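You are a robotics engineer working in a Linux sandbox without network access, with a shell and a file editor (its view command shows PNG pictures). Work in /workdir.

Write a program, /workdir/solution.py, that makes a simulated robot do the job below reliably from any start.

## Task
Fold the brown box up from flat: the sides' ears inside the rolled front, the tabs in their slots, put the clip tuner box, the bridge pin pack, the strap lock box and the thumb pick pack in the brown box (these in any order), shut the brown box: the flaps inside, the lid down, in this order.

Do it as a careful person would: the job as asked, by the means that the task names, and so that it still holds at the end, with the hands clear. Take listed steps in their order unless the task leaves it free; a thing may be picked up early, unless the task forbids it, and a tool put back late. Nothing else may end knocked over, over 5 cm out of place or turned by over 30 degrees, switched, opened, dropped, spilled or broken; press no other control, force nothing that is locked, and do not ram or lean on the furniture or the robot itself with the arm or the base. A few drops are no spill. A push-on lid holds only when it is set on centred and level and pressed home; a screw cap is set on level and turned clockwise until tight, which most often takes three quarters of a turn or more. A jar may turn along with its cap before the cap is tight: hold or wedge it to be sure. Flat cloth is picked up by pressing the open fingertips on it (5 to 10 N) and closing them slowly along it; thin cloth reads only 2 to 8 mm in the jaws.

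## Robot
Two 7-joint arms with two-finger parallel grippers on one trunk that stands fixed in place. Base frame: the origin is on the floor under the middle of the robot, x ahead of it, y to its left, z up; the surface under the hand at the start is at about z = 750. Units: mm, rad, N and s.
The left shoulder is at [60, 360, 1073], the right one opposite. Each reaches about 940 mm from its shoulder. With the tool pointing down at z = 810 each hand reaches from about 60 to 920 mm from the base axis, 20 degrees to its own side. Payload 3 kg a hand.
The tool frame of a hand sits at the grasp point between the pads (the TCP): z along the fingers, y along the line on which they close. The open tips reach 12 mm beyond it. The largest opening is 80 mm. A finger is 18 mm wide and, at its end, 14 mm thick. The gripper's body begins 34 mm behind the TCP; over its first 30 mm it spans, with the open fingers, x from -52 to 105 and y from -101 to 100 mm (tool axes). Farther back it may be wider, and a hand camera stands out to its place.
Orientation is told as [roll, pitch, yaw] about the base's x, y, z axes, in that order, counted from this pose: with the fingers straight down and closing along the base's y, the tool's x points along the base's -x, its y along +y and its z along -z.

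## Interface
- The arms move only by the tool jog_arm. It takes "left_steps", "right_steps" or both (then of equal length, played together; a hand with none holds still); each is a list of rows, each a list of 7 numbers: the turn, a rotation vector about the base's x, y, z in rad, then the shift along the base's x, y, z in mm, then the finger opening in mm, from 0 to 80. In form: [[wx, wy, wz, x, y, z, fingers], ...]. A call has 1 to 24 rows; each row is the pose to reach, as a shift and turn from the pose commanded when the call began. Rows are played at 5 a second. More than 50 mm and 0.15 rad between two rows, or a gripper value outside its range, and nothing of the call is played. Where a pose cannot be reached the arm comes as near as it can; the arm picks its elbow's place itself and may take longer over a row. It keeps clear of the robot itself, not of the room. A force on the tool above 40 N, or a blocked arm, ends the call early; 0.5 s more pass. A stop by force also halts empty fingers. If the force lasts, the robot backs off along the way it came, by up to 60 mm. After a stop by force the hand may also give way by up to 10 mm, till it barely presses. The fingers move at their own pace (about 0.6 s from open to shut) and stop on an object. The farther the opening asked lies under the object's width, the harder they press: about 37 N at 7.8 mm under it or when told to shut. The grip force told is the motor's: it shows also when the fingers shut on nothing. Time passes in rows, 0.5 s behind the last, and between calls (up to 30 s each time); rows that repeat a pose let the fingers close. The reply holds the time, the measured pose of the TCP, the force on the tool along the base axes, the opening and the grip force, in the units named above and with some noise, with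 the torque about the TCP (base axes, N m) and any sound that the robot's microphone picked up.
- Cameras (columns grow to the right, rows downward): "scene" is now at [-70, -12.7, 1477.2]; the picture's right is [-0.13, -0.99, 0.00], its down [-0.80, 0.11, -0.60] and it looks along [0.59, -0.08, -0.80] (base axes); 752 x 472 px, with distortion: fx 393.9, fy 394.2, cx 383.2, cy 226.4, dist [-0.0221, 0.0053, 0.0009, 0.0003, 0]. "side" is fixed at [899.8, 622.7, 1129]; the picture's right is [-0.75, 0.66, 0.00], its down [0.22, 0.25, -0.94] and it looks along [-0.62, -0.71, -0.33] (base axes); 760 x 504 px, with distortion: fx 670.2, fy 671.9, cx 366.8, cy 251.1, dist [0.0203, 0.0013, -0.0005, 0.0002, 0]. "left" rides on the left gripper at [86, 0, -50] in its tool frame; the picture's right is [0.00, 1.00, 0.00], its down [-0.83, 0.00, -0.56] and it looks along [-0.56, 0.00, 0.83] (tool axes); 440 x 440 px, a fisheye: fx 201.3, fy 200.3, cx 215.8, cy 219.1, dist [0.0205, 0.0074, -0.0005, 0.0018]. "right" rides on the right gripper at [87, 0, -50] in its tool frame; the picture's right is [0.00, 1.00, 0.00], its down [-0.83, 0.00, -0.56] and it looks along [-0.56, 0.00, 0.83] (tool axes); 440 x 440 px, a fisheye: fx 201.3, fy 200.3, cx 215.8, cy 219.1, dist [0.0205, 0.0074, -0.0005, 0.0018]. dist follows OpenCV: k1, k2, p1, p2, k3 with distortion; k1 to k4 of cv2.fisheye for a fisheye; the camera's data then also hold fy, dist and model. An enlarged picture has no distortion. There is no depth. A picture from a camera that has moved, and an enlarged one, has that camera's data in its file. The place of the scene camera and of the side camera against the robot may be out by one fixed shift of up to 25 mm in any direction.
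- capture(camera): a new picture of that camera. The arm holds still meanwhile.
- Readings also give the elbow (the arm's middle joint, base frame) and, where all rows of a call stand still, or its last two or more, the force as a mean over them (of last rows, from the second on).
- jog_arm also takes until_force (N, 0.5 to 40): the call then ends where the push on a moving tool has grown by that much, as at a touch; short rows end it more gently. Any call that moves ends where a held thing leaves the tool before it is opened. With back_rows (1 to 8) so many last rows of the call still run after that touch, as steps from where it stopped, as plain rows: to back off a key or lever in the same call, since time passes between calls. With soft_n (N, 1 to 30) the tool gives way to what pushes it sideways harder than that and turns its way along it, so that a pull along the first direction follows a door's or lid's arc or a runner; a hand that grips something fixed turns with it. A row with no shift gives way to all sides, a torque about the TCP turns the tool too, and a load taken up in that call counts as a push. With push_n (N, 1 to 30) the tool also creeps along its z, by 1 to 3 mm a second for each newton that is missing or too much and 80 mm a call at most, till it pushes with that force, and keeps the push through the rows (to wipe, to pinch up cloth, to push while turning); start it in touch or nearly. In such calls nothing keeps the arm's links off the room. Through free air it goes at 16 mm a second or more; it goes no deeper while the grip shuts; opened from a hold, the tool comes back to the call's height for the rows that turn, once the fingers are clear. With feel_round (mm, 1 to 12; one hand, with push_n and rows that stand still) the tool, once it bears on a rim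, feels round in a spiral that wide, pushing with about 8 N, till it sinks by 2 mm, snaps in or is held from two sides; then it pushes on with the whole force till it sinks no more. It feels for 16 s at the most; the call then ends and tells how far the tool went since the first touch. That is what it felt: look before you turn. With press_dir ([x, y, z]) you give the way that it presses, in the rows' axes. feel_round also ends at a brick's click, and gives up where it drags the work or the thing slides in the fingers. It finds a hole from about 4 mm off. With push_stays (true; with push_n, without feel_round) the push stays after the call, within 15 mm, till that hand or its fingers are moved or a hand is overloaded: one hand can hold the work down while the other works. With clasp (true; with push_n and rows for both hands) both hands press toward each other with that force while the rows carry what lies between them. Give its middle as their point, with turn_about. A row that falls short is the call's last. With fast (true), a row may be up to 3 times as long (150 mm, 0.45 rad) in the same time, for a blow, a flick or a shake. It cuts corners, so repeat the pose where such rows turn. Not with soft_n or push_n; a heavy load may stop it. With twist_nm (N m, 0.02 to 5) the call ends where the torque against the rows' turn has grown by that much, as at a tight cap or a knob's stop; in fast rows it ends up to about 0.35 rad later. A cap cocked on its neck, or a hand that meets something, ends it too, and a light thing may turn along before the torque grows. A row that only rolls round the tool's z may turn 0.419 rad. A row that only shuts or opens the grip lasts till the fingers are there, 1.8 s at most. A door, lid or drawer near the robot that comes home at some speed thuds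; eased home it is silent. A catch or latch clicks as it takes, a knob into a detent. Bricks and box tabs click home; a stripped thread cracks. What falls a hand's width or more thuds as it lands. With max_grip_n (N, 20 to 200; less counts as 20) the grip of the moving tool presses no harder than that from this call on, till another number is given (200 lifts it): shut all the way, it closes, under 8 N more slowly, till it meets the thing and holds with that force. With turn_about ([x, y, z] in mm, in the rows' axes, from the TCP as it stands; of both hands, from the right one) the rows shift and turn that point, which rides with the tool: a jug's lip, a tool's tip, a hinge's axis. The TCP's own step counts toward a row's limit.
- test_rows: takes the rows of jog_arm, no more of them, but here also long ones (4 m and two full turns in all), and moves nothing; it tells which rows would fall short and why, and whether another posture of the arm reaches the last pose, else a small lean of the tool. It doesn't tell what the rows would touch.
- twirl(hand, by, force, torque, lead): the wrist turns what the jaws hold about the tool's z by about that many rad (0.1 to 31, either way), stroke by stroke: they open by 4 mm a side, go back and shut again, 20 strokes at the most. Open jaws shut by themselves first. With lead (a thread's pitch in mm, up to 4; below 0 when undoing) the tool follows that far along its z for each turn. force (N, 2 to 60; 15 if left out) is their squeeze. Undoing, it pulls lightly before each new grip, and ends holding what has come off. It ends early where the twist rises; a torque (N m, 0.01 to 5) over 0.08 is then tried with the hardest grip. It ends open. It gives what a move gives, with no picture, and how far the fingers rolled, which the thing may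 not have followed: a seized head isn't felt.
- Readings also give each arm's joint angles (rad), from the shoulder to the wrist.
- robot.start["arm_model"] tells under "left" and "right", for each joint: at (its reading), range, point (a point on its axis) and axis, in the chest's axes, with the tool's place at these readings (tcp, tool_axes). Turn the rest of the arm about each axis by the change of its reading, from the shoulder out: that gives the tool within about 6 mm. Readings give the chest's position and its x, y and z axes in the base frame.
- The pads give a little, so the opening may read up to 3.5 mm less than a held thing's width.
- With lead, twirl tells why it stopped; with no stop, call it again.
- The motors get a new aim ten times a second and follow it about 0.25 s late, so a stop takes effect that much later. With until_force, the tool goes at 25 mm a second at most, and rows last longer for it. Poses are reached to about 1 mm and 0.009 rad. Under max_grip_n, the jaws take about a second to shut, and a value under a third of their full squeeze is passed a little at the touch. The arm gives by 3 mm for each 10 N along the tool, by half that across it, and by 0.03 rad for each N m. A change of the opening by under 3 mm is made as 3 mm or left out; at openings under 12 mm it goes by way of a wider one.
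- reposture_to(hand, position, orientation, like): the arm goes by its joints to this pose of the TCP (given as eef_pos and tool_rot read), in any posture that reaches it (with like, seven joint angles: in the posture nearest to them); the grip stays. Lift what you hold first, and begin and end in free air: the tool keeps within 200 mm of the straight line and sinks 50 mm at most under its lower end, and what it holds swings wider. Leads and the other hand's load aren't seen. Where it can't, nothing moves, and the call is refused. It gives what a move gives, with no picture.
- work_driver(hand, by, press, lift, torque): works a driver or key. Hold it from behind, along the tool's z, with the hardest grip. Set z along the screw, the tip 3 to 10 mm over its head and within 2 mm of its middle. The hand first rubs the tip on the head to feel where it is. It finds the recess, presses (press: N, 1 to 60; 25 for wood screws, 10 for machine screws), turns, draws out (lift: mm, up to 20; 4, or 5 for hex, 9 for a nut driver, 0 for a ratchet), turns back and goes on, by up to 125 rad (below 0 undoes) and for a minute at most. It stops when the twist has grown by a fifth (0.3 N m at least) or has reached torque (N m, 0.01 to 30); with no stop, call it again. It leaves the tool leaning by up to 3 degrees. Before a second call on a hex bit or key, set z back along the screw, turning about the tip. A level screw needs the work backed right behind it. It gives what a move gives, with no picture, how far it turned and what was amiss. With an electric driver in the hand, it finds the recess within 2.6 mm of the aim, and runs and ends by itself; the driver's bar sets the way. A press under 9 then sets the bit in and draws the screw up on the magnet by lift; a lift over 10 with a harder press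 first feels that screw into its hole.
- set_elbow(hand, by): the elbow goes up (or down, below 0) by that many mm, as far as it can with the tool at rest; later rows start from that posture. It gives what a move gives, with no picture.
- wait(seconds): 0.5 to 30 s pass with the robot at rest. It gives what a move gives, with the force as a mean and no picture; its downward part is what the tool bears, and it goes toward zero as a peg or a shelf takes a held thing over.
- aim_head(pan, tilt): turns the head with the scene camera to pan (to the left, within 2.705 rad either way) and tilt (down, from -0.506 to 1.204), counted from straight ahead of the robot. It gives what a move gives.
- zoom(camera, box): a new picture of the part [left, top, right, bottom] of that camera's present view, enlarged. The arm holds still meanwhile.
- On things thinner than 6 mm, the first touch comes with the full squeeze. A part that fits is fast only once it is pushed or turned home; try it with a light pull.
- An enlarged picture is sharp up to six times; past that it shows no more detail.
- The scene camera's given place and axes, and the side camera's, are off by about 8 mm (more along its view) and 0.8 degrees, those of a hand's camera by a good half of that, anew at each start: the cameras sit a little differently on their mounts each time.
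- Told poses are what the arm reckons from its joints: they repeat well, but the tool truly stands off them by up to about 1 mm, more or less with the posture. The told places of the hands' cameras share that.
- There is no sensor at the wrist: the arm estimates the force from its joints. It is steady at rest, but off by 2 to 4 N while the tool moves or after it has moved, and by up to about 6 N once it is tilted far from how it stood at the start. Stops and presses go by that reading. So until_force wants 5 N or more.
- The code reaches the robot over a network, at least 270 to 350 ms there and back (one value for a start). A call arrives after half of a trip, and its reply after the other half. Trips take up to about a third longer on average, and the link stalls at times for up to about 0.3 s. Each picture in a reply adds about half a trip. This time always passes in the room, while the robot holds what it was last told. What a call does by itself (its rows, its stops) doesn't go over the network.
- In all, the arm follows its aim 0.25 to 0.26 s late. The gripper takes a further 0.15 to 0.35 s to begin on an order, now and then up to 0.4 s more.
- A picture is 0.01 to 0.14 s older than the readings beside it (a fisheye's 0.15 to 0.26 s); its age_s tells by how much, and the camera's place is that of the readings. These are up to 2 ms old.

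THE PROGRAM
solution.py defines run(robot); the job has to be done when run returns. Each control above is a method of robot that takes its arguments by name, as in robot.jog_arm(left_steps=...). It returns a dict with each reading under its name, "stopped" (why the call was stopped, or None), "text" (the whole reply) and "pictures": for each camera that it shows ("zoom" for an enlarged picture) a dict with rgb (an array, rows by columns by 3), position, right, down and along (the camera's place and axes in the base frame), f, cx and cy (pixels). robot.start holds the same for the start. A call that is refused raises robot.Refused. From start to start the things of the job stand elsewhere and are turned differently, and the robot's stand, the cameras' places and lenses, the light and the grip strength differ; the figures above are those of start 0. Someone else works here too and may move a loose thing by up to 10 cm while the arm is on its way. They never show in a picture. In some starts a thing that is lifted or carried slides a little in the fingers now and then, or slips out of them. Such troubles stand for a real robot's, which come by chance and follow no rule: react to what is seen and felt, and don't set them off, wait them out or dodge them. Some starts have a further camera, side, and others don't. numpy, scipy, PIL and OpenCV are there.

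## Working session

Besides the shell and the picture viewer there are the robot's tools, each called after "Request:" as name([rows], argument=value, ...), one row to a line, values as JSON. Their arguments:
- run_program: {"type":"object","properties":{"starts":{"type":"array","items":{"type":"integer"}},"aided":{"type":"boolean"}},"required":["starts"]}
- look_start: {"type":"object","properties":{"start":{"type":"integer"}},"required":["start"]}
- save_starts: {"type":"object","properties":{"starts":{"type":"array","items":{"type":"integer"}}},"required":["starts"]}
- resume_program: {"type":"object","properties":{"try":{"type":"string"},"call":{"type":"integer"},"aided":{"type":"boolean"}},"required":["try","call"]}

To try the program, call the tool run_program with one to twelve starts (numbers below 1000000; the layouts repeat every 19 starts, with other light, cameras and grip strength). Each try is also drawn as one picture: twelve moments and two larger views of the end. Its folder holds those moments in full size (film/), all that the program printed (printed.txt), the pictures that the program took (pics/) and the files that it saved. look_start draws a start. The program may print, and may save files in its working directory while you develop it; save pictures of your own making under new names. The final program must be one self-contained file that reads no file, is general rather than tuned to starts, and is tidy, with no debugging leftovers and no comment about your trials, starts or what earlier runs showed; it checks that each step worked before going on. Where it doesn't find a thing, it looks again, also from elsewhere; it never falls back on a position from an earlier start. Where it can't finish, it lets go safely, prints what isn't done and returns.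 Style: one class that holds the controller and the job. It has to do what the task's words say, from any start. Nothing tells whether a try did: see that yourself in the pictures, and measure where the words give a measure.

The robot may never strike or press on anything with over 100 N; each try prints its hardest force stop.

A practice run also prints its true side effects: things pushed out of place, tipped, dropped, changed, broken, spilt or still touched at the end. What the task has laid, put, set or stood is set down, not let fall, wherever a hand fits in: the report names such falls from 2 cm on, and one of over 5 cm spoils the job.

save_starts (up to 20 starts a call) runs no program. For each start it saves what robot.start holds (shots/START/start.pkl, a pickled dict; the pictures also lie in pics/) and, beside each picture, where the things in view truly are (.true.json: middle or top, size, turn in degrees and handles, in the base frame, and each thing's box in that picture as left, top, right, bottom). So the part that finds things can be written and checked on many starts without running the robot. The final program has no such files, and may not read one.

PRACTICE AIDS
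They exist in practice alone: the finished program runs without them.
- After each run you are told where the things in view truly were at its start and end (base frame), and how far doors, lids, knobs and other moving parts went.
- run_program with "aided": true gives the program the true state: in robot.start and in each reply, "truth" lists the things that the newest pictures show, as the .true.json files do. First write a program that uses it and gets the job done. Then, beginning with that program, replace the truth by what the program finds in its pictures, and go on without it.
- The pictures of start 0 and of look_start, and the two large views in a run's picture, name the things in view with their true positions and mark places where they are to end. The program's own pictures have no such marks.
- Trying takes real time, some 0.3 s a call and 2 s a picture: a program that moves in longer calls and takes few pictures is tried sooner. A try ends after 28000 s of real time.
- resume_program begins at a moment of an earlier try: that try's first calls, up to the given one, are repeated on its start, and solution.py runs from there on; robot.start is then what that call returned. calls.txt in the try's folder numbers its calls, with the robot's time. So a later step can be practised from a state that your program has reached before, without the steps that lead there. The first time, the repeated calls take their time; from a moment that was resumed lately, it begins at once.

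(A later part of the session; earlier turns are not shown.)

```bash
cd /workdir/fin; cat geo.py pose.py
```

```text
"""Folds a mailer box up from flat, packs four small goods into it and shuts it.

Box frame: origin under the middle of the box's floor, +y toward the lid, +x away from
the robot ("far"), z up from the bench.  Lengths are in mm, angles in degrees.
A pose is (position of the TCP, tool axes, finger opening).
"""
from contextlib import suppress
from functools import partial

import cv2
import numpy as np
from scipy.spatial.transform import Rotation

LEFT, RIGHT = HANDS = ('left', 'right')
FAR, BACK, NEAR, FRONT = 0, 90, 180, -90        # bearings in the box frame
DOWN = np.diag([-1., 1., -1.])                  # tool axes with the fingers straight down
UP = np.array([0., 0., 1.])

# The blank: hinge lines, panel depths and half the thickness of the board.
SIDE_X, WING_X, EAR_Y = 68.6, 64.5, 88.2
FRONT_Y, TOP_Y, INNER_Y, BACK_Y, LID_Y, FLAP_Y = -91.7, -141.6, -148.5, 91.7, 141.6, 314.5
SIDE_D, WING_D, HALF = 49.4, 40.5, 1.4

BENCH_Z = 750
SHOULDER = {LEFT: (60, 360), RIGHT: (60, -360)}
# Joint angles with both elbows swung to the left, so that the wrists can lean every way.
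POSTURE = {LEFT: [-1.82, 1.05, 1.79, 2.63, -1.12, 1.22, -.77], RIGHT: [-1, -.8, 1.36, 2.58, .96, 1.04, -1.9]}
ELBOW_OUT = [1.9, -.9, -1.5, 2.45, -1, 1.07, -.6]  # the right arm, swung away from the lid and the left arm

# Where a hand's shut fingertips can stand against the far outline of the flat blank.
CONTACTS = {LEFT: ((71.3, 336), (120.7, 280), (120.7, 235), (120.7, 192), (131.8, 120)),
            RIGHT: ((80.8, -162), (131.8, -115), (133.3, -70), (133.3, -30), (133.3, 10))}

# name: (length, width, height), colour against white, size along y in the box, place in the box
GOODS = {
    'clip tuner box': ((62, 45, 18), (-.24, -.31), 45, (-22.5, -31.5)),
    'bridge pin pack': ((55, 36, 16), (0, .02), 55, (35.5, -26.5)),
    'thumb pick pack': ((50, 40, 17), (-.22, .12), 50, (-33, 36.5)),
    'strap lock box': ((56, 42, 18), (.48, .02), 42, (25, 42)),
}

# Colours as log ratios (red/green, green/blue), and how far each camera may sit off its told place.
WOOD, GLARE_FROM_WOOD, CARD_FROM_WOOD, WHITE_FROM_CARD = (.46, .31), (-.15, -.17), (-.28, -.02), (-.15, -.26)
CAMERA_ERROR = {'scene': np.array([16, 16, 18, .8, .8, .8]),
                LEFT: np.array([4, 4, 7, .5, .5, .5]), RIGHT: np.array([4, 4, 7, .5, .5, .5])}


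def mirrored(half):
    return half + [(-x, y) for x, y in half[::-1]]


# name: (parent, point on the hinge, hinge axis, outline when flat)
PANELS = {
    'floor': (None, (0, 0), (1, 0), mirrored([(SIDE_X, FRONT_Y), (SIDE_X, BACK_Y)])),
    'front': ('floor', (0, FRONT_Y), (-1, 0), mirrored([(69, TOP_Y), (69, FRONT_Y)])),
    'top': ('front', (0, TOP_Y), (-1, 0), mirrored([(67, INNER_Y), (67, TOP_Y)])),
    'inner': ('top', (0, INNER_Y), (-1, 0), mirrored(
        [(20, -197), (22, -200.5), (53, -200.5), (55, -197), (63, -197), (66, INNER_Y)])),
    'back': ('floor', (0, BACK_Y), (1, 0), mirrored([(68, BACK_Y), (68, LID_Y)])),
    'lid': ('back', (0, LID_Y), (1, 0), mirrored([(WING_X, LID_Y), (WING_X, FLAP_Y)])),
    'flap': ('lid', (0, FLAP_Y), (1, 0), mirrored([(59, FLAP_Y), (47.5, 356)])),
}
for name, g in (('far', 1), ('near', -1)):
    PANELS[name + ' side'] = ('floor', (g * SIDE_X, 0), (0, -g), [
        (g * x, y) for x, y in ((SIDE_X, -88), (118, -88), (118, 88), (SIDE_X, 88))])
    PANELS[name + ' wing'] = ('lid', (g * WING_X, 0), (0, -g), [
        (g * x, y) for x, y in ((WING_X, 147.6), (73, 149.6), (82, 155.6), (89.6, 164.2), (98, 178),
                                (105.4, 193.6), (105.4, 291.2), (WING_X, 307.8))])
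    for end, f, tip in ((' front ear', -1, 149), (' back ear', 1, 145.5)):
        PANELS[name + end] = (name + ' side', (0, f * EAR_Y), (f, 0), [
            (g * x, f * y) for x, y in ((71.5, EAR_Y), (116.5, EAR_Y), (116.5, tip - 20),
                                        (106.5, tip), (71.5, tip))])

ROLLED = dict.fromkeys(('front', 'top', 'inner', 'near side', 'far side', 'near front ear', 'far front ear'), 90)
SPRUNG = {'front': 52, 'top': 52, 'inner': 64}   # the rolled front while it is not latched
SHUT = {'back': 90, 'lid': 91, 'flap': 89}


def vec(*values):
    return np.array(values, float)


def cos_sin(angle):
    return np.cos(np.radians(angle)), np.sin(np.radians(angle))


def rot(rotvec):
    return cv2.Rodrigues(np.asarray(rotvec, float))[0]


def rotvec(matrix):
    return Rotation.from_matrix(matrix).as_rotvec()


def rx(angle):
    return rot((np.radians(angle), 0, 0))


def ry(angle):
    return rot((0, np.radians(angle), 0))


def rz(angle):
    return rot((0, 0, np.radians(angle)))


# ---------------------------------------------------------------- poses of a hand

def tool(yaw=0, lean=0, toward=0):
    """Tool axes: fingers down and turned by yaw, the hand's body then leaned toward a bearing."""
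    return rz(toward) @ ry(lean) @ rz(yaw - toward) @ DOWN


def facing(out, lean):
    """Tool axes with the camera and the lean toward a bearing, and the fingers spread across it."""
    return tool(out + 180, lean, out)


def yaw_and_lean(hand, axes):
    """Tool axes as a yaw within the wrist's range and a lean as a rotation vector."""
    axis = np.cross(-UP, axes[:, 2])
    lean = axis * np.arctan2(np.linalg.norm(axis), -axes[2, 2]) / (np.linalg.norm(axis) + 1e-12)
    upright, lowest = rot(-lean) @ axes @ DOWN, -115 if hand == RIGHT else -255
    return (np.degrees(np.arctan2(upright[1, 0], upright[0, 0])) - lowest) % 360 + lowest, lean


def at(point, axes, spot, opening):
    """The pose that puts a spot of the tool at a point."""
    return vec(*point) - axes @ spot, axes, opening


def tips(x, y, out, lean, opening, z):
    """The pose with the fingertips over a point and their lowest edge at height z."""
    return at((x, y, z + 7 * cos_sin(lean)[1]), facing(out, lean), (0, 0, 12), opening)


def pressing(pin):
    """Poses that pin board to the bench with about 20 N; pin gives the pose for a height."""
    return [pin(2 * HALF + z) for z in (12, 4, 1, -3.6, -7.2, -7.2)]


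def against(hinge, out, angle, depth, lean, opening, overlap=14, bite=3.5, floor=2.5, flip=False):
    """The pose with the fingers' sides on the outer face of a panel that rises at an angle.

    The tips reach past the panel's edge by overlap, press in by bite and stay above floor.
    With flip, the camera is on the panel's side of the hand.
    """
    outward, (c, s), (cl, sl) = vec(*cos_sin(out), 0), cos_sin(angle), cos_sin(lean)
    along, normal = c * outward + s * UP, s * outward - c * UP
    finger, across = sl * outward + cl * UP, cl * outward - sl * UP
    if angle < 90 - lean:
        point = hinge + depth * along + HALF * normal - overlap * finger - bite * outward / cl
    else:
        point = hinge + (depth - overlap) * along + (HALF - bite + max(0, -15 * across @ normal)) * normal
    point = point + finger * max(0, floor - (point + 16 * across)[2]) / cl
    return at(point, tool(out if flip else out + 180, lean, out), (8.8 if flip else -8.8, 0, 12), opening)


def shifted(pose, x=0, y=0, z=0):
    return pose[0] + (x, y, z), *pose[1:]


def opened(pose, opening):
    return *pose[:2], opening


def hinged(pose, y, angle, z=HALF):
    """The pose turned about a hinge that runs along x."""
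    return (0, y, z) + rx(angle) @ (pose[0] - (0, y, z)), rx(angle) @ pose[1], pose[2]


def in_base(frame, pose):
    return to_base(frame, pose[0]), rz(frame['yaw']) @ pose[1], pose[2]


def in_frame(frame, pose):
    return to_frame(frame, pose[0]), rz(-frame['yaw']) @ pose[1], pose[2]


def arc(first, last, step=13):
    return np.linspace(first, last, int(np.ceil(abs(last - first) / step)) + 1)


FRONT_GRIP = vec(0, -88.3, 32), tool(), 0
SIDE_GRIP = vec(69.5, -60, 40), facing(FRONT, 30), 0


def roomy(hand, frame, pose):
    """The pose, moved away from the robot if the arm would be cramped there."""
    x, y, _ = to_frame(frame, (*SHOULDER[hand], 0)) - pose[0]
    return shifted(pose, max(0, x + np.sqrt(max(0, 340 ** 2 - y ** 2))))


def home(hand, frame):
    """The pose from which a hand looks at the box from its own end."""
    if hand == RIGHT:
        return roomy(hand, frame, tips(40, -190, FRONT, 0, 80, 180))
    return roomy(hand, frame, tips(40, 390 - 2 * max(0, reach_to(hand, frame, 40, 390) - 730), BACK, 0, 80, 180))


def waypoint(hand, frame, pose):
    """An upright pose between a hand's home and a pose, clear of the other hand's way."""
    (x, y, z), axes, opening = pose
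    if hand == RIGHT:
        x, y = .6 * vec(x, y) + .4 * home(hand, frame)[0][:2]
    else:
        x, y = x + 25 * np.sign(x), min(y + 170, home(hand, frame)[0][1])
    return roomy(hand, frame, (vec(x, y, max(z, 120) + 20), tool(yaw_and_lean(hand, axes)[0]), opening))


def on_flap(pose, flap, lid, pull=0):
    """A pose on the flat flap, carried along as the flap folds and as the lid rises and is pulled outward."""
    return hinged(shifted(hinged(pose, FLAP_Y, flap), y=pull), BACK_Y, lid)


def flap_grip(opening=0, back=0):
    return vec(0, FLAP_Y + 27 + back, HALF), rx(-90) @ tool(), opening


def on_lid(angle, distance, out=0):
    """A point of the lid, at a distance from its hinge, when it has swung up by an angle."""
    wall, along = vec(0, *cos_sin(min(90, .68 * angle))), vec(0, *cos_sin(angle))
    return (0, BACK_Y, HALF) + (LID_Y - BACK_Y) * wall + distance * along + out * vec(0, along[2], -along[1])


def on_top(angle, lean, distance=71):
    """The pose with one fingertip on the back of the lid, the other one behind it."""
    out = HALF + max(0, 15.3 * cos_sin(180 - angle - lean)[1])
    return at(on_lid(angle, distance, out), tool(0, lean, BACK), (0, -40, 12), 80)


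# ---------------------------------------------------------------- room on the bench

def frame_at(frame, x, y, yaw=0):
    x, y, _ = to_base(frame, (x, y, 0))
    return {'x': x, 'y': y, 'yaw': frame['yaw'] + yaw}


def place_in(frame, other):
    """Where one frame lies in another: x, y and yaw."""
    return *to_frame(frame, (other['x'], other['y'], 0))[:2], other['yaw'] - frame['yaw']


def reach_to(hand, frame, x=0, y=0):
    return np.linalg.norm(to_base(frame, (x, y, 0))[:2] - SHOULDER[hand])


def swept(frames):
    """Points of the flat blank at each of its places."""
    points = np.vstack([*[points[::2, 0] for points in BORDERS.values()], np.linspace((0, -90, 0), (0, 310, 0), 12)])
    return np.concatenate([to_base(frame, points) for frame in frames])


def with_room(frame):
    """Places of the blank that together cover the room which the fingers need round it."""
    return [frame_at(frame, x, y) for x in (-25, 0, 25) for y in (-15, 15)]


def meets(points, frame, length, width):
    """Whether one of the points lies in a rectangle round a frame."""
    return np.any(np.all(np.abs(to_frame(frame, points)[:, :2]) < (length / 2, width / 2), 1))


def beside_blank(hand, contact, gap, z):
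    """The pose with the fingertips a gap off their contact on the outline of the flat blank."""
    return tips(contact[0] + gap * np.sign(contact[0]), contact[1], FRONT if hand == RIGHT else BACK, 0, 0, z)


def behind_blank(shift, gap, z):
    """The pose with two fingertips on the end of the flat blank from which it is shifted lengthwise."""
    return tips(0, -209.3 - gap, FRONT, 0, 60, z) if shift > 0 else tips(0, 364.8 + gap, BACK, 0, 60, z)


def fingertips(frame, pose):
    place, axes, opening = pose
    ys = opening / 2 + vec(0, 8, 16)
    return to_base(frame, place + vec(*[(x, y, 12) for x in (-9, 9) for y in (*ys, *-ys)]) @ axes.T)


def hooking_range(edge):
    """How far from the bench's edge the box may lie for a finger to get under its near side, clear of the robot's stand."""
    return np.clip(307 - edge['x'], 80, 95), 102


def slide_plan(box, edge):
    """The blank's places as it is pushed sideways to the edge, and the pairs of contacts that can do it.

    Friction acts as if at y = 55 with a radius of gyration of 150.
    """
    def side(force):
        return 1 if force > -1400 else -1

    x, y, yaw = place_in(edge, frame_at(box, 0, 55))
    push, twist = (x + 1 - np.mean(hooking_range(edge))) / cos_sin(yaw / 2)[0], np.radians(yaw) * 150 ** 2
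    dx, dy = push * vec(*cos_sin(yaw / 2))
    frames = [frame_at(frame_at(edge, x - k * dx, y - k * dy, (1 - k) * yaw), 0, -55) for k in np.linspace(0, 1, 6)]
    return frames, [{LEFT: (left[0] * side((55 - right[1]) * push - twist), left[1]),
                     RIGHT: (right[0] * side((left[1] - 55) * push + twist), right[1])}
                    for left in CONTACTS[LEFT] for right in CONTACTS[RIGHT] if left[1] - right[1] > 185]


def work_place(box, edge):
    """The place near the blank's own at which both hands reach all of its panels."""
    def strain(frame):
        return sum(max(0, excess) ** 2 for excess in (
            reach_to(LEFT, frame, 40, 390) - 740, reach_to(RIGHT, frame, 0, 240) - 770, -110 - frame['y'],
            325 - reach_to(LEFT, frame, -77, 225), 297 - reach_to(RIGHT, frame, -115, -125),
            345 - reach_to(RIGHT, frame, 0, -195)))

    y = place_in(edge, slide_plan(box, edge)[0][-1])[1]
    x = np.clip(405 + min(to_frame(edge, (*SHOULDER[hand], 0))[0] for hand in HANDS), 100, 160)
    return frame_at(edge, x, y + min(range(-200, 201, 10), key=lambda k: strain(frame_at(edge, x, y + k)) + 2 * abs(k)))


def needed_lean(hand, place):
    """How far a hand has to lean away from its shoulder to reach a place on the bench."""
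    return 4 * round(np.interp(reach_to(hand, place), (235, 320, 755, 857), (28, 0, 0, -24)) / 4)


def outward_yaw(hand, place):
    return np.degrees(np.arctan2(place['y'] - SHOULDER[hand][1], place['x'] - SHOULDER[hand][0]))


def grips_on(name, good, yaw, lean):
    """The two frames on one of the goods, the one nearer to a yaw first, in which the fingers close along y."""
    length, width, _ = GOODS[name][0]
    quarters = sorted(range(-6, 7), key=lambda k: abs(good['yaw'] + 90 * k - yaw))[:2]
    return [{**good, 'yaw': good['yaw'] + 90 * k, 'lean': lean, 'across': (width, length)[k % 2],
             'along': (length, width)[k % 2]} for k in quarters]


def over_good(grip, z, opening):
    """In a grip frame, the pose that holds one of the goods at height z."""
    return vec(0, 0, 19 + z), tool(0, grip['lean'], FAR), opening


def good_outline(name, good):
    return to_base(good, border(good_corners(name, {'x': 0, 'y': 0, 'yaw': 0})[:, :2], 6)[:, 0])
```

```bash
cd /workdir/fin; cat see.py; cat dev.py
```

```text
# ---------------------------------------------------------------- the model of the box

def border(outline, step):
    """Points along an outline, each with the direction of its edge and the panel's normal."""
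    corners = np.array([(x, y, HALF) for x, y in outline])
    rows = []
    for a, b in zip(corners, np.roll(corners, -1, 0)):
        length = np.linalg.norm(b - a)
        count = max(1, round(length / step))
        rows += [(a + (b - a) * (i + .5) / count, (b - a) / length, UP) for i in range(count)]
    return np.array(rows)


def polygon(outline):
    """An outline with extra corners, so that it bends with a fisheye's picture."""
    corners = np.array([(x, y, HALF) for x, y in outline])
    return np.concatenate([np.linspace(a, b, 1 + int(np.linalg.norm(b - a) / 25), endpoint=False)
                           for a, b in zip(corners, np.roll(corners, -1, 0))])


BORDERS = {name: border(panel[3], 6) for name, panel in PANELS.items()}
POLYGONS = {name: polygon(panel[3]) for name, panel in PANELS.items()}


def panel_frames(box):
    """For each panel the turn and shift that take it from flat to its place in the base frame.

    A box is a dict of x, y, yaw and the angles of the panels that are folded.
    """
    frames = {None: (rz(box['yaw']), vec(box['x'], box['y'], BENCH_Z))}
    for name, (parent, point, axis, _) in PANELS.items():
        turn = rot(np.radians(box.get(name, 0)) * vec(*axis, 0))
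        axes, shift = frames[parent]
        point = vec(*point, HALF)
        frames[name] = axes @ turn, shift + axes @ (point - turn @ point)
    return frames


def box_borders(box):
    """Places, edge directions and normals of the border points of all panels."""
    frames = panel_frames(box)
    rows = np.concatenate([points @ frames[name][0].T + (frames[name][1], (0, 0, 0), (0, 0, 0))
                           for name, points in BORDERS.items()])
    return np.moveaxis(rows, 1, 0)


def box_polygons(box):
    frames = panel_frames(box)
    return [points @ frames[name][0].T + frames[name][1] for name, points in POLYGONS.items()]


def to_base(frame, points):
    return np.asarray(points, float) @ rz(frame['yaw']).T + (frame['x'], frame['y'], BENCH_Z)


def to_frame(frame, points):
    return (np.asarray(points, float) - (frame['x'], frame['y'], BENCH_Z)) @ rz(frame['yaw'])


def rectangle(x0, x1, y0, y1, z=0):
    return vec((x0, y0, z), (x1, y0, z), (x1, y1, z), (x0, y1, z))


def good_corners(name, place, z=0):
    length, width, _ = GOODS[name][0]
    return to_base(place, rectangle(-length / 2, length / 2, -width / 2, width / 2, z))


# ---------------------------------------------------------------- pictures

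def project(view, points):
    """Pixels at which a picture shows points of the base frame."""
    x, y, z = np.moveaxis((points - view['position']) @ view['axes'], -1, 0)
    if view.get('model') == 'fisheye':
        r = np.hypot(x, y) + 1e-9
        t = np.arctan2(r, z)
        k = t * np.polyval([*view['dist'][::-1], 1], t * t) / r
        u, v = x * k, y * k
    else:
        u, v = x / np.maximum(z, 1), y / np.maximum(z, 1)
        if view.get('model') == 'radial':
            k1, k2, p1, p2, k3 = view['dist']
            r2 = np.minimum(u * u + v * v, 4)
            k = 1 + r2 * (k1 + r2 * (k2 + r2 * k3))
            u, v = (u * k + 2 * p1 * u * v + p2 * (r2 + 2 * u * u),
                    v * k + p1 * (r2 + 2 * v * v) + 2 * p2 * u * v)
    return np.stack([view['cx'] + view['f'] * u, view['cy'] + view.get('fy', view['f']) * v], -1)


def sample(image, pixels):
    values = cv2.remap(image, pixels.reshape(len(pixels), -1, 2).astype(np.float32), None, cv2.INTER_LINEAR)
    return values.reshape(pixels.shape[:-1] + image.shape[2:])


def paint(shape, polygons):
    mask = np.zeros(shape[:2], np.uint8)
    for corners in polygons:
        cv2.fillPoly(mask, [np.clip(corners * 16, -1e5, 1e5).round().astype(np.int32)], 1, shift=4)
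    return mask.astype(np.float32)


def chroma(rgb):
    """Log ratios red/green and green/blue, which shade leaves nearly unchanged."""
    logs = np.log(rgb + 3)
    return logs[..., :2] - logs[..., 1:]


def likeness(colours, colour, limit=.25):
    return np.clip(1.2 * (1 - np.linalg.norm(colours - colour, axis=-1) / limit), 0, 1).astype(np.float32)


def commonest(colours, guess, radius):
    """The middle of the cluster of colours next to the guess."""
    for limit in (radius, radius * .7, radius * .5):
        near = colours[np.linalg.norm(colours - guess, axis=1) < limit]
        if len(near) > 100:
            guess = np.median(near, 0)
    return vec(*guess)


def make_view(camera, picture, card=None):
    """A picture with its camera, and maps of where it shows board, bench or something else."""
    view = {key: picture[key] for key in ('f', 'fy', 'cx', 'cy', 'model', 'dist') if key in picture}
    rgb = cv2.GaussianBlur(picture['rgb'].astype(np.float32), (0, 0), .7)
    rows, columns = np.indices(rgb.shape[:2])
    seen = np.ones(rgb.shape[:2], bool)
    if camera in HANDS:
        seen = ((np.hypot(columns - view['cx'], rows - view['cy']) < .475 * len(rgb))
                & (rows < view['cy'] + .65 * view['f']))
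    colours, lit = chroma(rgb), seen & (rgb.max(2) > 30)
    some = colours[::2, ::2][lit[::2, ::2]]
    if card is None:
        card = commonest(some, commonest(some, WOOD, .2) + CARD_FROM_WOOD, .09)
    wood = card - CARD_FROM_WOOD
    tones = np.vstack([np.linspace(card, wood, 6), np.linspace(wood + (.05, 0), wood + GLARE_FROM_WOOD, 5)])
    gaps = np.array([np.hypot(*np.moveaxis(colours - tone, -1, 0)) for tone in tones])
    other = np.clip(gaps.min(0) / .12 - .75, 0, 1)
    view.update(camera=camera, position=vec(*picture['position']), rgb=rgb, colour=card,
                axes=np.array([picture['right'], picture['down'], picture['along']], float).T,
                card=likeness(colours, card) * lit, wood=((1 - other) * (gaps.argmin(0) > 2) * lit).astype(np.float32),
                other=(other * seen).astype(np.float32), seen=seen.astype(np.float32))
    view['light'] = np.average(rgb.mean(2), weights=view['wood'] + 1e-6)
    view['cloth'] = ((colours[..., 1] > card[1] + .5) & lit).astype(np.float32)
    return view


def corrected(view, error):
    """The view with its camera shifted and turned in its own axes."""
    return {**view, 'position': view['position'] + view['axes'] @ error[:3],
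            'axes': view['axes'] @ rot(np.radians(error[3:]))}


def board_map(view):
    """Positive where a view shows board, negative where it surely does not."""
    return np.where(view['card'] > .5, view['card'], -view['wood'] - view['other'] / 4)


def grid(frame, xs, ys, z=0):
    """Points of a level plane in the base frame; rows go along the frame's y, columns along its x."""
    x, y = np.meshgrid(xs, ys)
    return to_base(frame, np.stack([x, y, np.full(x.shape, z)], -1))


def box_mask(view, box):
    return paint(view['seen'].shape, [project(view, points) for points in box_polygons(box)])


def search_box(views, box, reach, turn, step=5):
    """The place, within reach and turn of the given one, at which the box covers most board."""
    ticks = np.arange(-reach - 380, reach + 381, step)
    ground = grid(box, ticks, ticks)
    best = -np.inf, box
    maps = [sample(board_map(view), project(view, ground)) for view in views]
    for yaw in np.arange(-turn, turn + 1, 3):
        score = 0
        for view, board in zip(views, maps):
            shadows = [points + (points - view['position']) * ((points[:, 2:] - BENCH_Z) / (view['position'][2] - points[:, 2:]))
                       for points in box_polygons({**box, 'yaw': box['yaw'] + yaw})]
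            size = 2 * (380 // step) + 1
            shape = paint((size, size), [to_frame(box, points)[:, :2] / step + size // 2 for points in shadows])
            score = score + cv2.matchTemplate(board, 2 * shape - cv2.dilate(shape, np.ones((7, 7))), cv2.TM_CCORR)
        _, top, _, (column, row) = cv2.minMaxLoc(score)
        if top > best[0]:
            x, y, _ = to_base(box, (column * step - reach, row * step - reach, 0))
            best = top, {**box, 'x': x, 'y': y, 'yaw': box['yaw'] + yaw}
    return best[1]


def likeliest(views, box, changes):
    """The box with that change by which it covers most board and least bench; earlier ones go first."""
    maps = [board_map(view) for view in views]
    scores = [sum(np.sum(box_mask(view, {**box, **change}) * board) for view, board in zip(views, maps)) - 3 * i
              for i, change in enumerate(changes)]
    return {**box, **changes[np.argmax(scores)]}


def match_edges(view, box, reach):
    """Pairs the box's outline with edges between board and bench within reach mm of it."""
    place, along, normal = box_borders(box)
    mask, pixels = box_mask(view, box), project(view, place)
    tangent = project(view, place + along) - pixels
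    across = tangent[:, ::-1] * (1, -1) / (np.linalg.norm(tangent, axis=1, keepdims=True) + 1e-9)
    ahead, behind = sample(mask, pixels + 2.5 * across), sample(mask, pixels - 2.5 * across)
    across *= np.where(ahead < behind, 1, -1)[:, None]
    face = HALF * np.sign(np.sum((project(view, place + normal) - pixels) * across, 1, keepdims=True))
    pixels = project(view, place + face * normal)
    span = np.clip(reach * view['f'] / np.linalg.norm(place - view['position'], axis=1), 1.5, 25)[:, None]
    steps = np.arange(-np.ceil(span.max()) - 3, np.ceil(span.max()) + 3.1, .5)
    lines = pixels[:, None] + steps[:, None] * across[:, None]
    drop = cv2.filter2D(sample(view['card'], lines), -1, vec(.5, 1, 1, 1, .5, 0, -.5, -1, -1, -1, -.5)[None] / 4)
    best = np.argmax(drop * (1 - .3 * np.abs(steps) / span) * (np.abs(steps) <= span), 1)
    low, peak, high = (drop[np.arange(len(best)), np.clip(best + k, 0, len(steps) - 1)] for k in (-1, 0, 1))
    offset = steps[best] + np.clip(.25 * (high - low) / np.maximum(2 * peak - low - high, 1e-3), -.5, .5)
    edges = pixels + offset[:, None] * across
    outline = (np.minimum(ahead, behind) < .05) & (np.maximum(ahead, behind) > .9)
    plain = np.minimum(*[sample(view['card'] + view['wood'], pixels + k * across) for k in (3, -3)]) > .6
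    found = np.flatnonzero(outline & (peak > .3) & (sample(view['wood'], edges + 3 * across) > .6))
    return found, face[found], edges[found], across[found], np.sum(outline & plain)


def fit_box(views, box, names, cameras=(), reaches=(14, 9, 6, 4, 3, 3)):
    """Fits the named values of the box, and corrections of the named cameras, to the views.

    Gives the box, the corrections and the share of the visible outline that agrees.
    """
    def unpack(values):
        errors = dict(zip(cameras, values[len(names):].reshape(-1, 6)))
        return ({**box, **dict(zip(names, values))}, errors,
                [corrected(view, errors.get(view['camera'], np.zeros(6))) for view in views])

    def misses(values):
        guess, _, seen = unpack(values)
        place, _, normal = box_borders(guess)
        return np.concatenate([np.sum((project(view, place[i] + face * normal[i]) - edges) * across, 1)
                               for view, (i, face, edges, across, _) in zip(seen, matches)])

    start = values = np.concatenate([[box.get(name, 0) for name in names], np.zeros(6 * len(cameras))])
    prior = np.concatenate([np.full(len(names), 15), *[CAMERA_ERROR[name] for name in cameras]]) ** -2.
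    for reach in reaches:
        guess, _, seen = unpack(values)
        matches = [match_edges(view, guess, reach) for view in seen]
        miss, step = misses(values), np.zeros(len(values))
        slopes = np.array([misses(values + unit / 10) - miss for unit in np.eye(len(values))]).T * 10
        for scale in (reach / 2, reach / 3, reach / 4, reach / 4):
            weighted = slopes.T / (2 + 2 * ((miss + slopes @ step) / scale) ** 2) ** 2
            step = -np.linalg.solve(weighted @ slopes + np.diag(prior), weighted @ miss + prior * (values - start))
        values = values + step
    agreeing = np.sum(np.abs(miss + slopes @ step) < 1.5)
    return *unpack(values)[:2], agreeing / max(60, sum(match[4] for match in matches))


def find_edge(views, box):
    """The bench's front edge: a frame on it, beside the box, with x pointing into the bench."""
    def scan(frame, yaws, xs):
        found = []
        for yaw in yaws:
            turned = {**frame, 'yaw': frame['yaw'] + yaw}
            points, rise = grid(turned, xs, np.arange(-280, 600, 8)), 0
            for view in views:
                pixels = project(view, points)
                wood, known = sample(view['wood'], pixels), sample(view['seen'] - view['card'], pixels) > .5
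                gap = round(3 / (xs[1] - xs[0])) + 1
                rise = rise + np.sum((wood[:, gap:] - wood[:, :-gap]) * known[:, gap:] * known[:, :-gap], 0)
            rise = np.convolve(rise, (1, 1, 1), 'same')
            x, y, _ = to_base(turned, ((xs[rise.argmax()] + xs[rise.argmax() + gap]) / 2, 0, 0))
            found.append((rise.max(), {**turned, 'x': x, 'y': y}))
        return max(found, key=lambda pair: pair[0])

    _, edge = scan(box, np.arange(-45, 46), np.arange(-400, 40, 4))
    return scan(edge, np.arange(-1.5, 1.6, .25), np.arange(-14, 15))


def off_colour(tints, name, palest, deepest):
    """How far colours against white are from the shades of one of the goods."""
    colour = vec(*GOODS[name][1])
    return np.linalg.norm(tints - np.clip(tints @ colour / (colour @ colour), palest, deepest)[..., None] * colour, axis=-1)


def find_good(view, name, around, reach, step=2.5, turns=range(0, 180, 6)):
    """The best match for one of the goods lying within reach of a point: its score and its place."""
    height = GOODS[name][0][2]
    frame, half = {'x': around[0], 'y': around[1], 'yaw': 0}, round(62 / step)
    ticks = np.arange(-half - round(reach / step), half + round(reach / step) + 1) * step
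    pixels = project(view, grid(frame, ticks, ticks, height))
    other, seen, rgb = (sample(view[key], pixels) for key in ('other', 'seen', 'rgb'))
    white = view['colour'] + WHITE_FROM_CARD
    other = other * np.clip(2 - off_colour(chroma(rgb) - white, name, 0, 4) / .25, 0, 1).astype(np.float32)
    other = cv2.morphologyEx(other, cv2.MORPH_CLOSE, np.ones((round(6 / step) | 1,) * 2))
    mean = cv2.blur(rgb, (round(30 / step) | 1,) * 2)[half:-half, half:-half]
    off = {key: off_colour(chroma(mean) - white, key, .55, 1.2) for key in GOODS}
    doubt = (3 * np.maximum(off[name] - .12, 0) + 5 * (off[name] - np.min([*off.values()], 0))
             + np.maximum(1.25 - mean.mean(2) / view['light'], 0))
    sight = view['position'] - to_base(frame, (0, 0, 0))
    foot = np.clip(sight[:2] * height / sight[2], -18, 18)
    best = -np.inf, None
    for yaw in turns:
        top = (good_corners(name, {'x': 0, 'y': 0, 'yaw': yaw})[:, :2]).astype(np.float32)
        hull = cv2.convexHull(np.vstack([top, top + foot.astype(np.float32)]))[:, 0]
        shape = cv2.resize(paint((8 * half + 4,) * 2, [hull * 4 / step + 4 * half + 1.5]), None, fx=.25, fy=.25,
                           interpolation=cv2.INTER_AREA)
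        ring = cv2.dilate(shape, np.ones((2 * round(7 / step) + 1,) * 2)) - shape
        rim = shape - cv2.erode(shape, np.ones((2 * round(7 / step) + 1,) * 2))
        kernel = (rim / rim.sum() + shape / shape.sum()) / 2 - ring / ring.sum()
        _, score, _, (column, row) = cv2.minMaxLoc(cv2.matchTemplate(other + (1 - seen) / 2, kernel, cv2.TM_CCORR) - doubt)
        if score > best[0]:
            best = score, {'x': around[0] + ticks[half + column], 'y': around[1] + ticks[half + row], 'yaw': yaw}
    if step > 1:
        return find_good(view, name, (best[1]['x'], best[1]['y']), 14, 1, best[1]['yaw'] + np.arange(-12, 13, 1.5))
    return best


# ================================================================ development only
import glob, pickle, time, traceback, json
cv2.setNumThreads(1)
AB = lambda n: ''.join(w[0] if len(n.split()) > 1 else w[:2] for w in n.split())


def tname(n):
    n = n.replace('brown box ', '').replace('right ', 'far ').replace('left ', 'near ').replace('lid wing', 'wing')
    return {'front wall': 'front', 'wall top': 'top', 'inner wall': 'inner', 'back wall': 'back', 'lid flap': 'flap'}.get(n, n)


class Spy:
    def __init__(s, robot, job):
        s.r, s.job, s.start, s.Refused = robot, job, robot.start, robot.Refused

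    def __getattr__(s, name):
        def call(**kw):
            try:
                r = getattr(s.r, name)(**kw)
            except s.Refused as e:
                s.job.log('  REFUSED', name, str(e)[:200]); raise
            s.job.saw(name, kw, r)
            return r
        return call


class Dev(BoxPacker):
    STOP = None; SHOTS = ()

    def __init__(s, robot):
        s.f = open('log.txt', 'w'); s.T = {}; s.fresh = set(); s.finished = []; s.hist = {}; s.now = 0; s.peak = {}; s.looks = []; s.pics = []; s.scams = {}; s.n = 0
        start = robot.start
        if 'left_eef_pos' not in start: start = robot.start = robot.wait(seconds=.5)
        super().__init__(Spy(robot, s))
        s.saw('start', {}, start)
        if start['time_s'] > .6:
            key = (start['time_s'], *start['left_eef_pos'], *start['right_eef_pos'])
            for f in sorted(glob.glob('/workdir/runs/*/state.pkl'))[::-1]:
                try: H = pickle.load(open(f, 'rb'))
                except Exception: continue
                k = [k for k in H if np.abs(np.subtract(k, key)).max() < .6]
                if k:
                    s.__dict__.update(H[k[-1]]); s.log('resumed', f[-28:], s.finished[-1:]); s.views = [s.view(h) for h in HANDS]; break
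            else: s.log('NO STATE')

    def log(s, *a):
        print(*[np.round(x, 1) if isinstance(x, (np.ndarray, float)) else x for x in a], file=s.f, flush=True)

    def saw(s, name, kw, r):
        s.now = r.get('time_s', s.now)
        for t in r.get('truth') or []:
            if r.get('pictures'): s.T[tname(t['name'])] = t; s.fresh.add(tname(t['name']))
        for c, p in (r.get('pictures') or {}).items():
            if c in HANDS: s.pics.append((c, {**p, 'rgb': cv2.imencode('.png', p['rgb'])[1]}))
            elif c != 'zoom': s.scams[c] = {**p, 'rgb': np.zeros(p['rgb'].shape[:2] + (0,))}
        for h in HANDS:
            if h + '_ft_force' in r: s.peak[h] = max(s.peak.get(h, 0), np.linalg.norm(r[h + '_ft_force']))
        if 'right_joint angles' in r: s.q2 = min(getattr(s, 'q2', 9), r['right_joint angles'][1])
        extra = [l[:170] for l in r['text'].split('\n') if 'out of reach' in l or l.startswith('heard')]
        if name == 'set_elbow': extra.append(f"elbow {kw['hand']} {kw['by']:.0f} -> {r[kw['hand'] + '_elbow']}")
        if r.get('stopped') and not ('until_force' in kw and 'limit' not in r['stopped']): extra.append(r['stopped'][:90])
        if extra:
            where = [f.name + ':' + str(f.lineno) for f in traceback.extract_stack() if f.name not in ('call', 'saw', 'play', 'move', 'travel', 'logged', 'ease_elbows')][-1]
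            s.log('  !', s.now, where, *extra)
            if s.box and not extra[0].startswith('heard'): s.hands(r)

    def hands(s, r=None):
        r = r or s.reading
        s.log('    ', *[f"{h[0]}{np.round(to_frame(s.box, r[h + '_eef_pos'])).astype(int)} w{r[h + '_width']} F{np.round(rz(-s.box['yaw']) @ r[h + '_ft_force']).astype(int)} q{np.round(r[h + '_joint angles'], 1)}" for h in HANDS])

    def shot(s, name, p=(0, 60, 50), half=300):
        c = 'side' if 'side' in s.scams else 'scene'; cam = s.scams[c]; P = to_base(s.box, p)
        u, v = project({**cam, 'axes': np.array([cam['right'], cam['down'], cam['along']]).T}, P)
        k = half * cam['f'] / np.linalg.norm(P - cam['position']); H, W = cam['rgb'].shape[:2]
        s.fresh = set()
        try: r = s.robot.zoom(camera=c, box=[int(max(0, u - k)), int(max(0, v - k * H / W)), int(min(W, u + k)), int(min(H, v + k * H / W))])
        except s.robot.Refused: return
        s.n += 1; cv2.imwrite(f'v_{s.n:02d}{name}.jpg', r['pictures']['zoom']['rgb'][:, :, ::-1])
        b = s.T.get('brown box')
        s.log('  shot', s.n, name, *[f"{AB(n)}={s.T[n]['now']:.0f}" for n in PANELS if n in s.fresh and 'now' in s.T[n]], b and np.round(to_frame(s.box, b['centre'])), b and b['yaw'] - round(s.box['yaw']))

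    def move(s, *a, **k):
        super().move(*a, **k)
        who = traceback.extract_stack()[-2].name
        if who in s.SHOTS: s.shot(who[:9]); s.hands()

    def true_box(s):
        b = s.T.get('brown box')
        if not b or 'brown box' not in s.fresh: return None
        return {'x': b['centre'][0], 'y': b['centre'][1], 'yaw': b['yaw'], **{n: s.T[n]['now'] for n in PANELS if n in s.fresh and 'now' in s.T[n]}}

    def report(s, before, expected):
        t = s.true_box(); x, y, yaw = place_in(s.edge, s.box)
        o = [f'at({x:.0f},{s.box["y"]:.0f},{yaw:.1f})']
        if before: o.append('moved(%.0f,%.0f,%.1f)' % place_in(before, s.box))
        if t: o.append('err(%.1f,%.1f,%.1f)' % place_in(t, s.box))
        o += [f"{AB(n)}={s.box.get(n, 0):.0f}" + (f"/{t[n]:.0f}" if t and n in t else '') for n in PANELS if n in expected or t and n in t and abs(t[n] - s.box.get(n, 0)) > 9]
        s.log('  look', s.now, *o, f'q{LAST[0]:.2f}', 'F%.0f,%.0f' % (s.peak[LEFT], s.peak[RIGHT]), f'q2={s.q2:.2f}' * (s.q2 < -1.4)); s.q2 = 9; s.peak = {h: 0 for h in HANDS}

    def look(s, expected):
        s.fresh = set(); before = dict(s.box)
        try: super().look(expected)
        finally:
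            s.looks.append(dict(pics=s.pics[-2:], before=before, expected=expected, truth=s.true_box(), T=dict(s.T), errors=s.errors, card=s.card, box=dict(s.box))); s.pics = []
            pickle.dump(s.looks, open('looks.pkl', 'wb')); s.report(before, expected)

    def spot(s, name, views, around=None, reach=300):
        old = s.goods.get(name); ok = super().spot(name, views, around, reach); t = s.T.get(name); g = s.goods.get(name)
        e = t and g and (*place_in({'x': t['centre'][0], 'y': t['centre'][1], 'yaw': 0}, g)[:2], (g['yaw'] - t['yaw'] + 90) % 180 - 90)
        if around is not None or not ok and not old or ok and old and np.hypot(*place_in(old, g)[:2]) > 15 or e and name in s.fresh and np.hypot(*e[:2]) > 8:
            s.log('  spot', AB(name), ok, reach, f'{BEST[0]:.2f}', g and 'at(%.0f,%.0f,%.0f)' % place_in(s.box, g), e and 'err(%.1f,%.1f,%.1f)' % e, '' if name in s.fresh else 'stale')
        BEST[0] = 0
        return ok

    def carry(s, name, grip, target, floor=0):
        if not floor: s.log('  park', AB(name), 'from(%.0f,%.0f,%.0f)' % place_in(s.box, grip), 'to(%.0f,%.0f,%.0f)' % place_in(s.box, target), 'lean%.0f' % grip['lean'])
        return super().carry(name, grip, target, floor)

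    def skim(s, fingers):
        z = super().skim(fingers); s.log('  skim', *map(float, z.values())); return z

    def push_sideways(s):
        s.log('  contacts', *s.contacts().values()); super().push_sideways()

    def survey(s):
        if s.work: return
        super().survey(); s.report(None, {})
        s.log('  edge', np.array(place_in({'x': 0, 'y': 0, 'yaw': s.edge['yaw']}, s.edge)[0]), float(s.edge['yaw']), 'work(%.0f,%.0f)' % (s.work['x'], s.work['y']), len(s.goods))
        s.mark('survey')

    def mark(s, what):
        s.finished.append(what); l = s.reading = s.robot.wait(seconds=.5)
        s.hist[(l['time_s'], *l['left_eef_pos'], *l['right_eef_pos'])] = pickle.loads(pickle.dumps({k: getattr(s, k) for k in ('aims', 'errors', 'box', 'edge', 'work', 'card', 'goods', 'clicks', 'bumps', 'posture', 'finished', 'T', 'scams')}))
        pickle.dump(s.hist, open('state.pkl', 'wb')); s.log('MARK', l['time_s'], what)

    def achieve(s, what, done, step, expected=None, attempts=3):
        key = what + ' ' + ','.join(map(str, (expected or {}).values()))
        if 'clear' in what: key = None
        if key in s.finished or 'roll' in what and s.clicks: return
        def logged():
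            try: step()
            except RuntimeError as e:
                s.log('  TROUBLE', str(e)[:80]); s.hands(); s.shot('trouble'); raise
        super().achieve(what, done, logged, expected, attempts)
        if key: s.mark(key)
        if s.STOP and s.STOP in what: raise SystemExit


LAST, BEST, _fit, _good = [0], [0], fit_box, find_good
def fit_box(*a, **k):
    r = _fit(*a, **k); LAST[0] = r[2]; return r
def find_good(*a, **k):
    r = _good(*a, **k); BEST[0] = max(BEST[0], r[0]); return r


def run(robot):
    job = Dev(robot)
    try: job.run()
    except SystemExit: pass
    except Exception: job.log(traceback.format_exc())
    if job.box: job.shot('end')
    job.log('END', job.now, round(time.process_time()))
```

```bash
cd /workdir/fin; sed -n 278,314p job.py; python3 top.py 088_start36 400 640 -120 200 20 40; cat top.py; python3 show.py 088 36 -t 40
```

```text
        """Creases each panel far enough to stay, rolls the front over the ears and latches it."""
        self.survey()
        self.achieve("bring the blank to the bench's edge", self.overhangs, self.push_to_edge, attempts=6)
        self.crease(self.hook_near_side, {'near side': 44})
        self.achieve('push the blank back', lambda: place_in(self.box, self.work)[0] < 10, self.push_back)
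        self.crease(partial(self.tilt, 1, SIDE_X, 30, 80, 14, 50, 60), {'far side': 16}, .45)
        self.crease(partial(self.fold, 1, 'side', 55, 0, 95), {'far side': 50})
        self.crease(partial(self.tilt, 1, WING_X, 240, 60, 5, 60, 72), {'far wing': 18}, .45)
        self.crease(partial(self.tilt, -1, WING_X, 225, 60, 5, 58, 62), {'near wing': 18}, .45)
        self.crease(partial(self.fold_pair, 'wing', 240, 20, 169), {'near wing': 91, 'far wing': 91}, .92)
        self.swing_elbow(out=self.abreast() != HANDS)
        self.crease(partial(self.fold_pair, 'side', 15, 40, 158), {'near side': 82, 'far side': 82}, .8)
        self.swing_elbow(out=False)
        self.crease(partial(self.fold_ears, -1), {'near front ear': 84, 'far front ear': 84}, .4)
        self.crease(self.tilt_over_front, {'front': 18}, .45)
        self.achieve('roll the front in', lambda: self.clicks, self.roll_front, SPRUNG, 4)
        self.crease(partial(self.fold_ears, 1), {'near back ear': 85, 'far back ear': 85}, .4)
        self.crease(self.fold_flap, {'flap': 62})

    def pack(self):
        for _ in range(8):
            for name in GOODS:
                if name not in self.goods:
                    self.find(name)
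            loose = [name for name in GOODS if not self.packed(name)]
            if not loose:
                return
            name = min(loose, key=lambda name: self.awkwardness(name, self.grip_for(name)))
            self.achieve(f'pack the {name}', partial(self.packed, name), partial(self.put_in, name), attempts=5)
        raise RuntimeError('the goods do not stay in the box')

    def shut(self):
        self.swing_elbow(out=True)
        self.achieve('raise the lid', lambda: self.lid_angle() > 12, self.raise_lid, {'back': 32, 'lid': 6})
        self.achieve('swing the lid over', lambda: self.lid_angle() > 150, self.close_lid, SHUT, 4)
        self.achieve('press the lid down', self.lid_is_down, self.press_lid)

"""top.py RUNDIR x0 x1 y0 y1 [first last]: top-down views from the looks"""
import pickle,sys,numpy as np,cv2
from P import *
d=sys.argv[1];x0,x1,y0,y1=map(int,sys.argv[2:6]);Ls=pickle.load(open(f'/workdir/runs/{d}/looks.pkl','rb'))
a,b=(int(sys.argv[6]),int(sys.argv[7])) if sys.argv[6:] else (0,99)
ims=[]
for i,L in list(enumerate(Ls))[a:b]:
    row=[]
    for c,p in L['pics']:
        v=corrected(make_view(c,{**p,'rgb':cv2.imdecode(p['rgb'],1)},L['card'][c]),L['errors'][c])
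        g=grid({'x':0,'y':0,'yaw':0},np.arange(x1,x0,-2),np.arange(y1,y0,-2),5).transpose(1,0,2)
        row.append(sample(v['rgb'],project(v,g)).astype(np.uint8)[:,:,::-1])
    im=np.hstack(row).copy();cv2.putText(im,str(i)+' '+','.join(L['expected'])[:22],(3,12),0,.4,(0,255,255),1);ims.append(im)
c=max(1,1400//ims[0].shape[1])
while len(ims)%c: ims.append(ims[0]*0)
cv2.imwrite('/tmp/v.png',np.vstack([np.hstack(ims[i:i+c]) for i in range(0,len(ims),c)]))
== 088_start36
 314.4 at(161,-40,0.9) moved(-0,1,0.3) err(1.7,0.4,-0.1) nw=19 q0.97 F29,7  #133 near wing 18
 355.9 at(166,-39,1.7) moved(5,1,0.8) err(1.9,0.1,-0.3) fw=90/90 nw=89/89 q0.89 F25,20  #150 near wing and
 395.9 at(168,-39,2.5) moved(2,-0,0.8) err(1.9,0.8,0.5) fs=81/81 ns=84 q0.79 F19,21  #167 near side and
 425.7 at(168,-40,2.5) moved(0,-1,-0.0) err(2.4,-0.1,0.5) ffe=83/80 nfe=84/82 q0.84 F26,3  #177 near front ea
 454.9 at(172,-41,2.7) moved(4,-1,0.2) err(2.1,-0.3,-0.4) fr=18/17 q0.83 F6,30  #190 front 18
  ! 490.8 latch:1215 heard: click, click
 504.9 at(174,-24,3.5) moved(3,0,0.9) err(3.9,-0.3,0.5) fr=90/89 to=90/89 in=90/90 q0.94 F3,6  #211 roll the front in 52,5
 535.2 at(175,-25,4.0) moved(1,-1,0.5) err(4.4,-0.8,1.0) fbe=84 nbe=85 q0.93 F3,3  #224 near back ear
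 574.6 at(192,-50,-0.1) moved(-8,-7,-0.1) err(3.8,-5.8,-0.1) fl=56/62 q0.76 F6,2  #242 flap 62
  spot ctb True 130 0.84 at(-29,-259,11) err(2.8,-0.8,0.5) 
  spot ctb True 80 0.85 at(-21,-38,0) err(2.8,-2.8,0.0) 
 604.0 at(191,-54,0.3) moved(-1,-4,0.4) err(2.8,-2.9,0.2) q0.83 F1,2  #259 pack the clip tuner bo
  spot tpp True 130 0.81 at(-18,449,52) err(0.5,-0.4,2.5) 
  spot ctb True 80 0.87 at(-21,-32,-0) err(1.8,-0.9,0.0) 
  spot tpp True 80 0.89 at(-32,37,88) err(1.3,1.1,-0.5) 
 633.6 at(190,-56,0.4) moved(-0,-2,0.1) err(2.4,-4.6,0.3) q0.85 F2,3  #276 pack the thumb pick pa
  spot slb True 130 0.76 at(33,-214,3) err(-1.2,-1.3,3.0) 
  TROUBLE the strap lock box has moved
     l[ 43 391 192] w79.9 F[ 0 -1  0] q[-1.8  1.   1.8  2.6 -1.1  1.2 -0.7] r[  41 -240   80] w79.9 F[ 0 -2  0] q[-1.4 -0.9  1.8  2.6  1.3  0.9 -0.7]
  shot 1 trouble fr=89 to=88 in=92 li=-2 fl=62 fw=90 ffe=90 nfe=90 [-2.  5.  1.] 0.0
 648.4 at(191,-54,0.3) moved(0,1,-0.0) err(2.6,-3.4,0.3) q0.89 F2,3 
  spot slb True 130 0.78 at(33,-215,1) err(-1.2,-1.3,1.5) 
  spot ctb True 80 0.84 at(-20,-33,-0) err(2.6,-2.4,0.0) 
  spot tpp True 80 0.84 at(-31,35,90) err(2.6,-1.4,1.0) 
  spot slb True 80 0.74 at(31,41,3) err(4.6,-0.4,3.0) 
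 675.1 at(191,-54,0.5) moved(1,0,0.2) err(3.4,-3.0,0.5) q0.83 F2,2  #302 pack the strap lock bo
  park bpp from(-108,499,-17) to(-27,506,16) lean24
  spot bpp True 130 0.86 at(-108,503,73) err(1.0,-0.4,-0.5) 
 704.2 at(191,-54,0.4) moved(-0,-0,-0.1) err(3.0,-3.3,0.4) q0.86 F2,2 
  spot bpp True 130 0.81 at(-27,507,106) err(0.4,0.1,-0.5) 
  spot ctb True 80 0.74 at(-22,-33,-0) err(1.0,-0.8,0.0) 
  spot bpp True 80 0.79 at(36,-29,90) err(2.0,-0.8,0.0) 
  spot tpp True 80 0.88 at(-32,36,88) err(1.0,1.7,-0.5) 
  spot slb True 80 0.79 at(31,42,4) err(5.0,1.7,4.5) 
 735.7 at(191,-56,0.2) moved(-0,-2,-0.2) err(1.9,-2.4,0.2) q0.92 F2,2  #333 pack the bridge pin pa
 777.1 at(193,-70,0.2) moved(2,-14,-0.0) err(2.1,-0.4,0.1) ba=25 li=7/-0 q0.95 F6,7  #350 raise the lid 32,6
 813.5 at(196,-72,-0.0) moved(3,-1,-0.2) err(4.0,2.5,-0.1) ba=93 li=86/93 fl=89/86 q0.83 F7,8  #369 swing the lid over 90,
 819.4 at(193,-72,0.2) moved(-3,-0,0.3) err(0.6,2.3,0.2) ba=91/88 li=87/93 fl=89/86 q0.89 F1,2  #375 press the lid down
  shot 2 end fr=89 to=88 in=91 li=93 fl=86 fs=90 ffe=90 nfe=90 [-1. -2.  1.] 0.0
END 827.1 117
```

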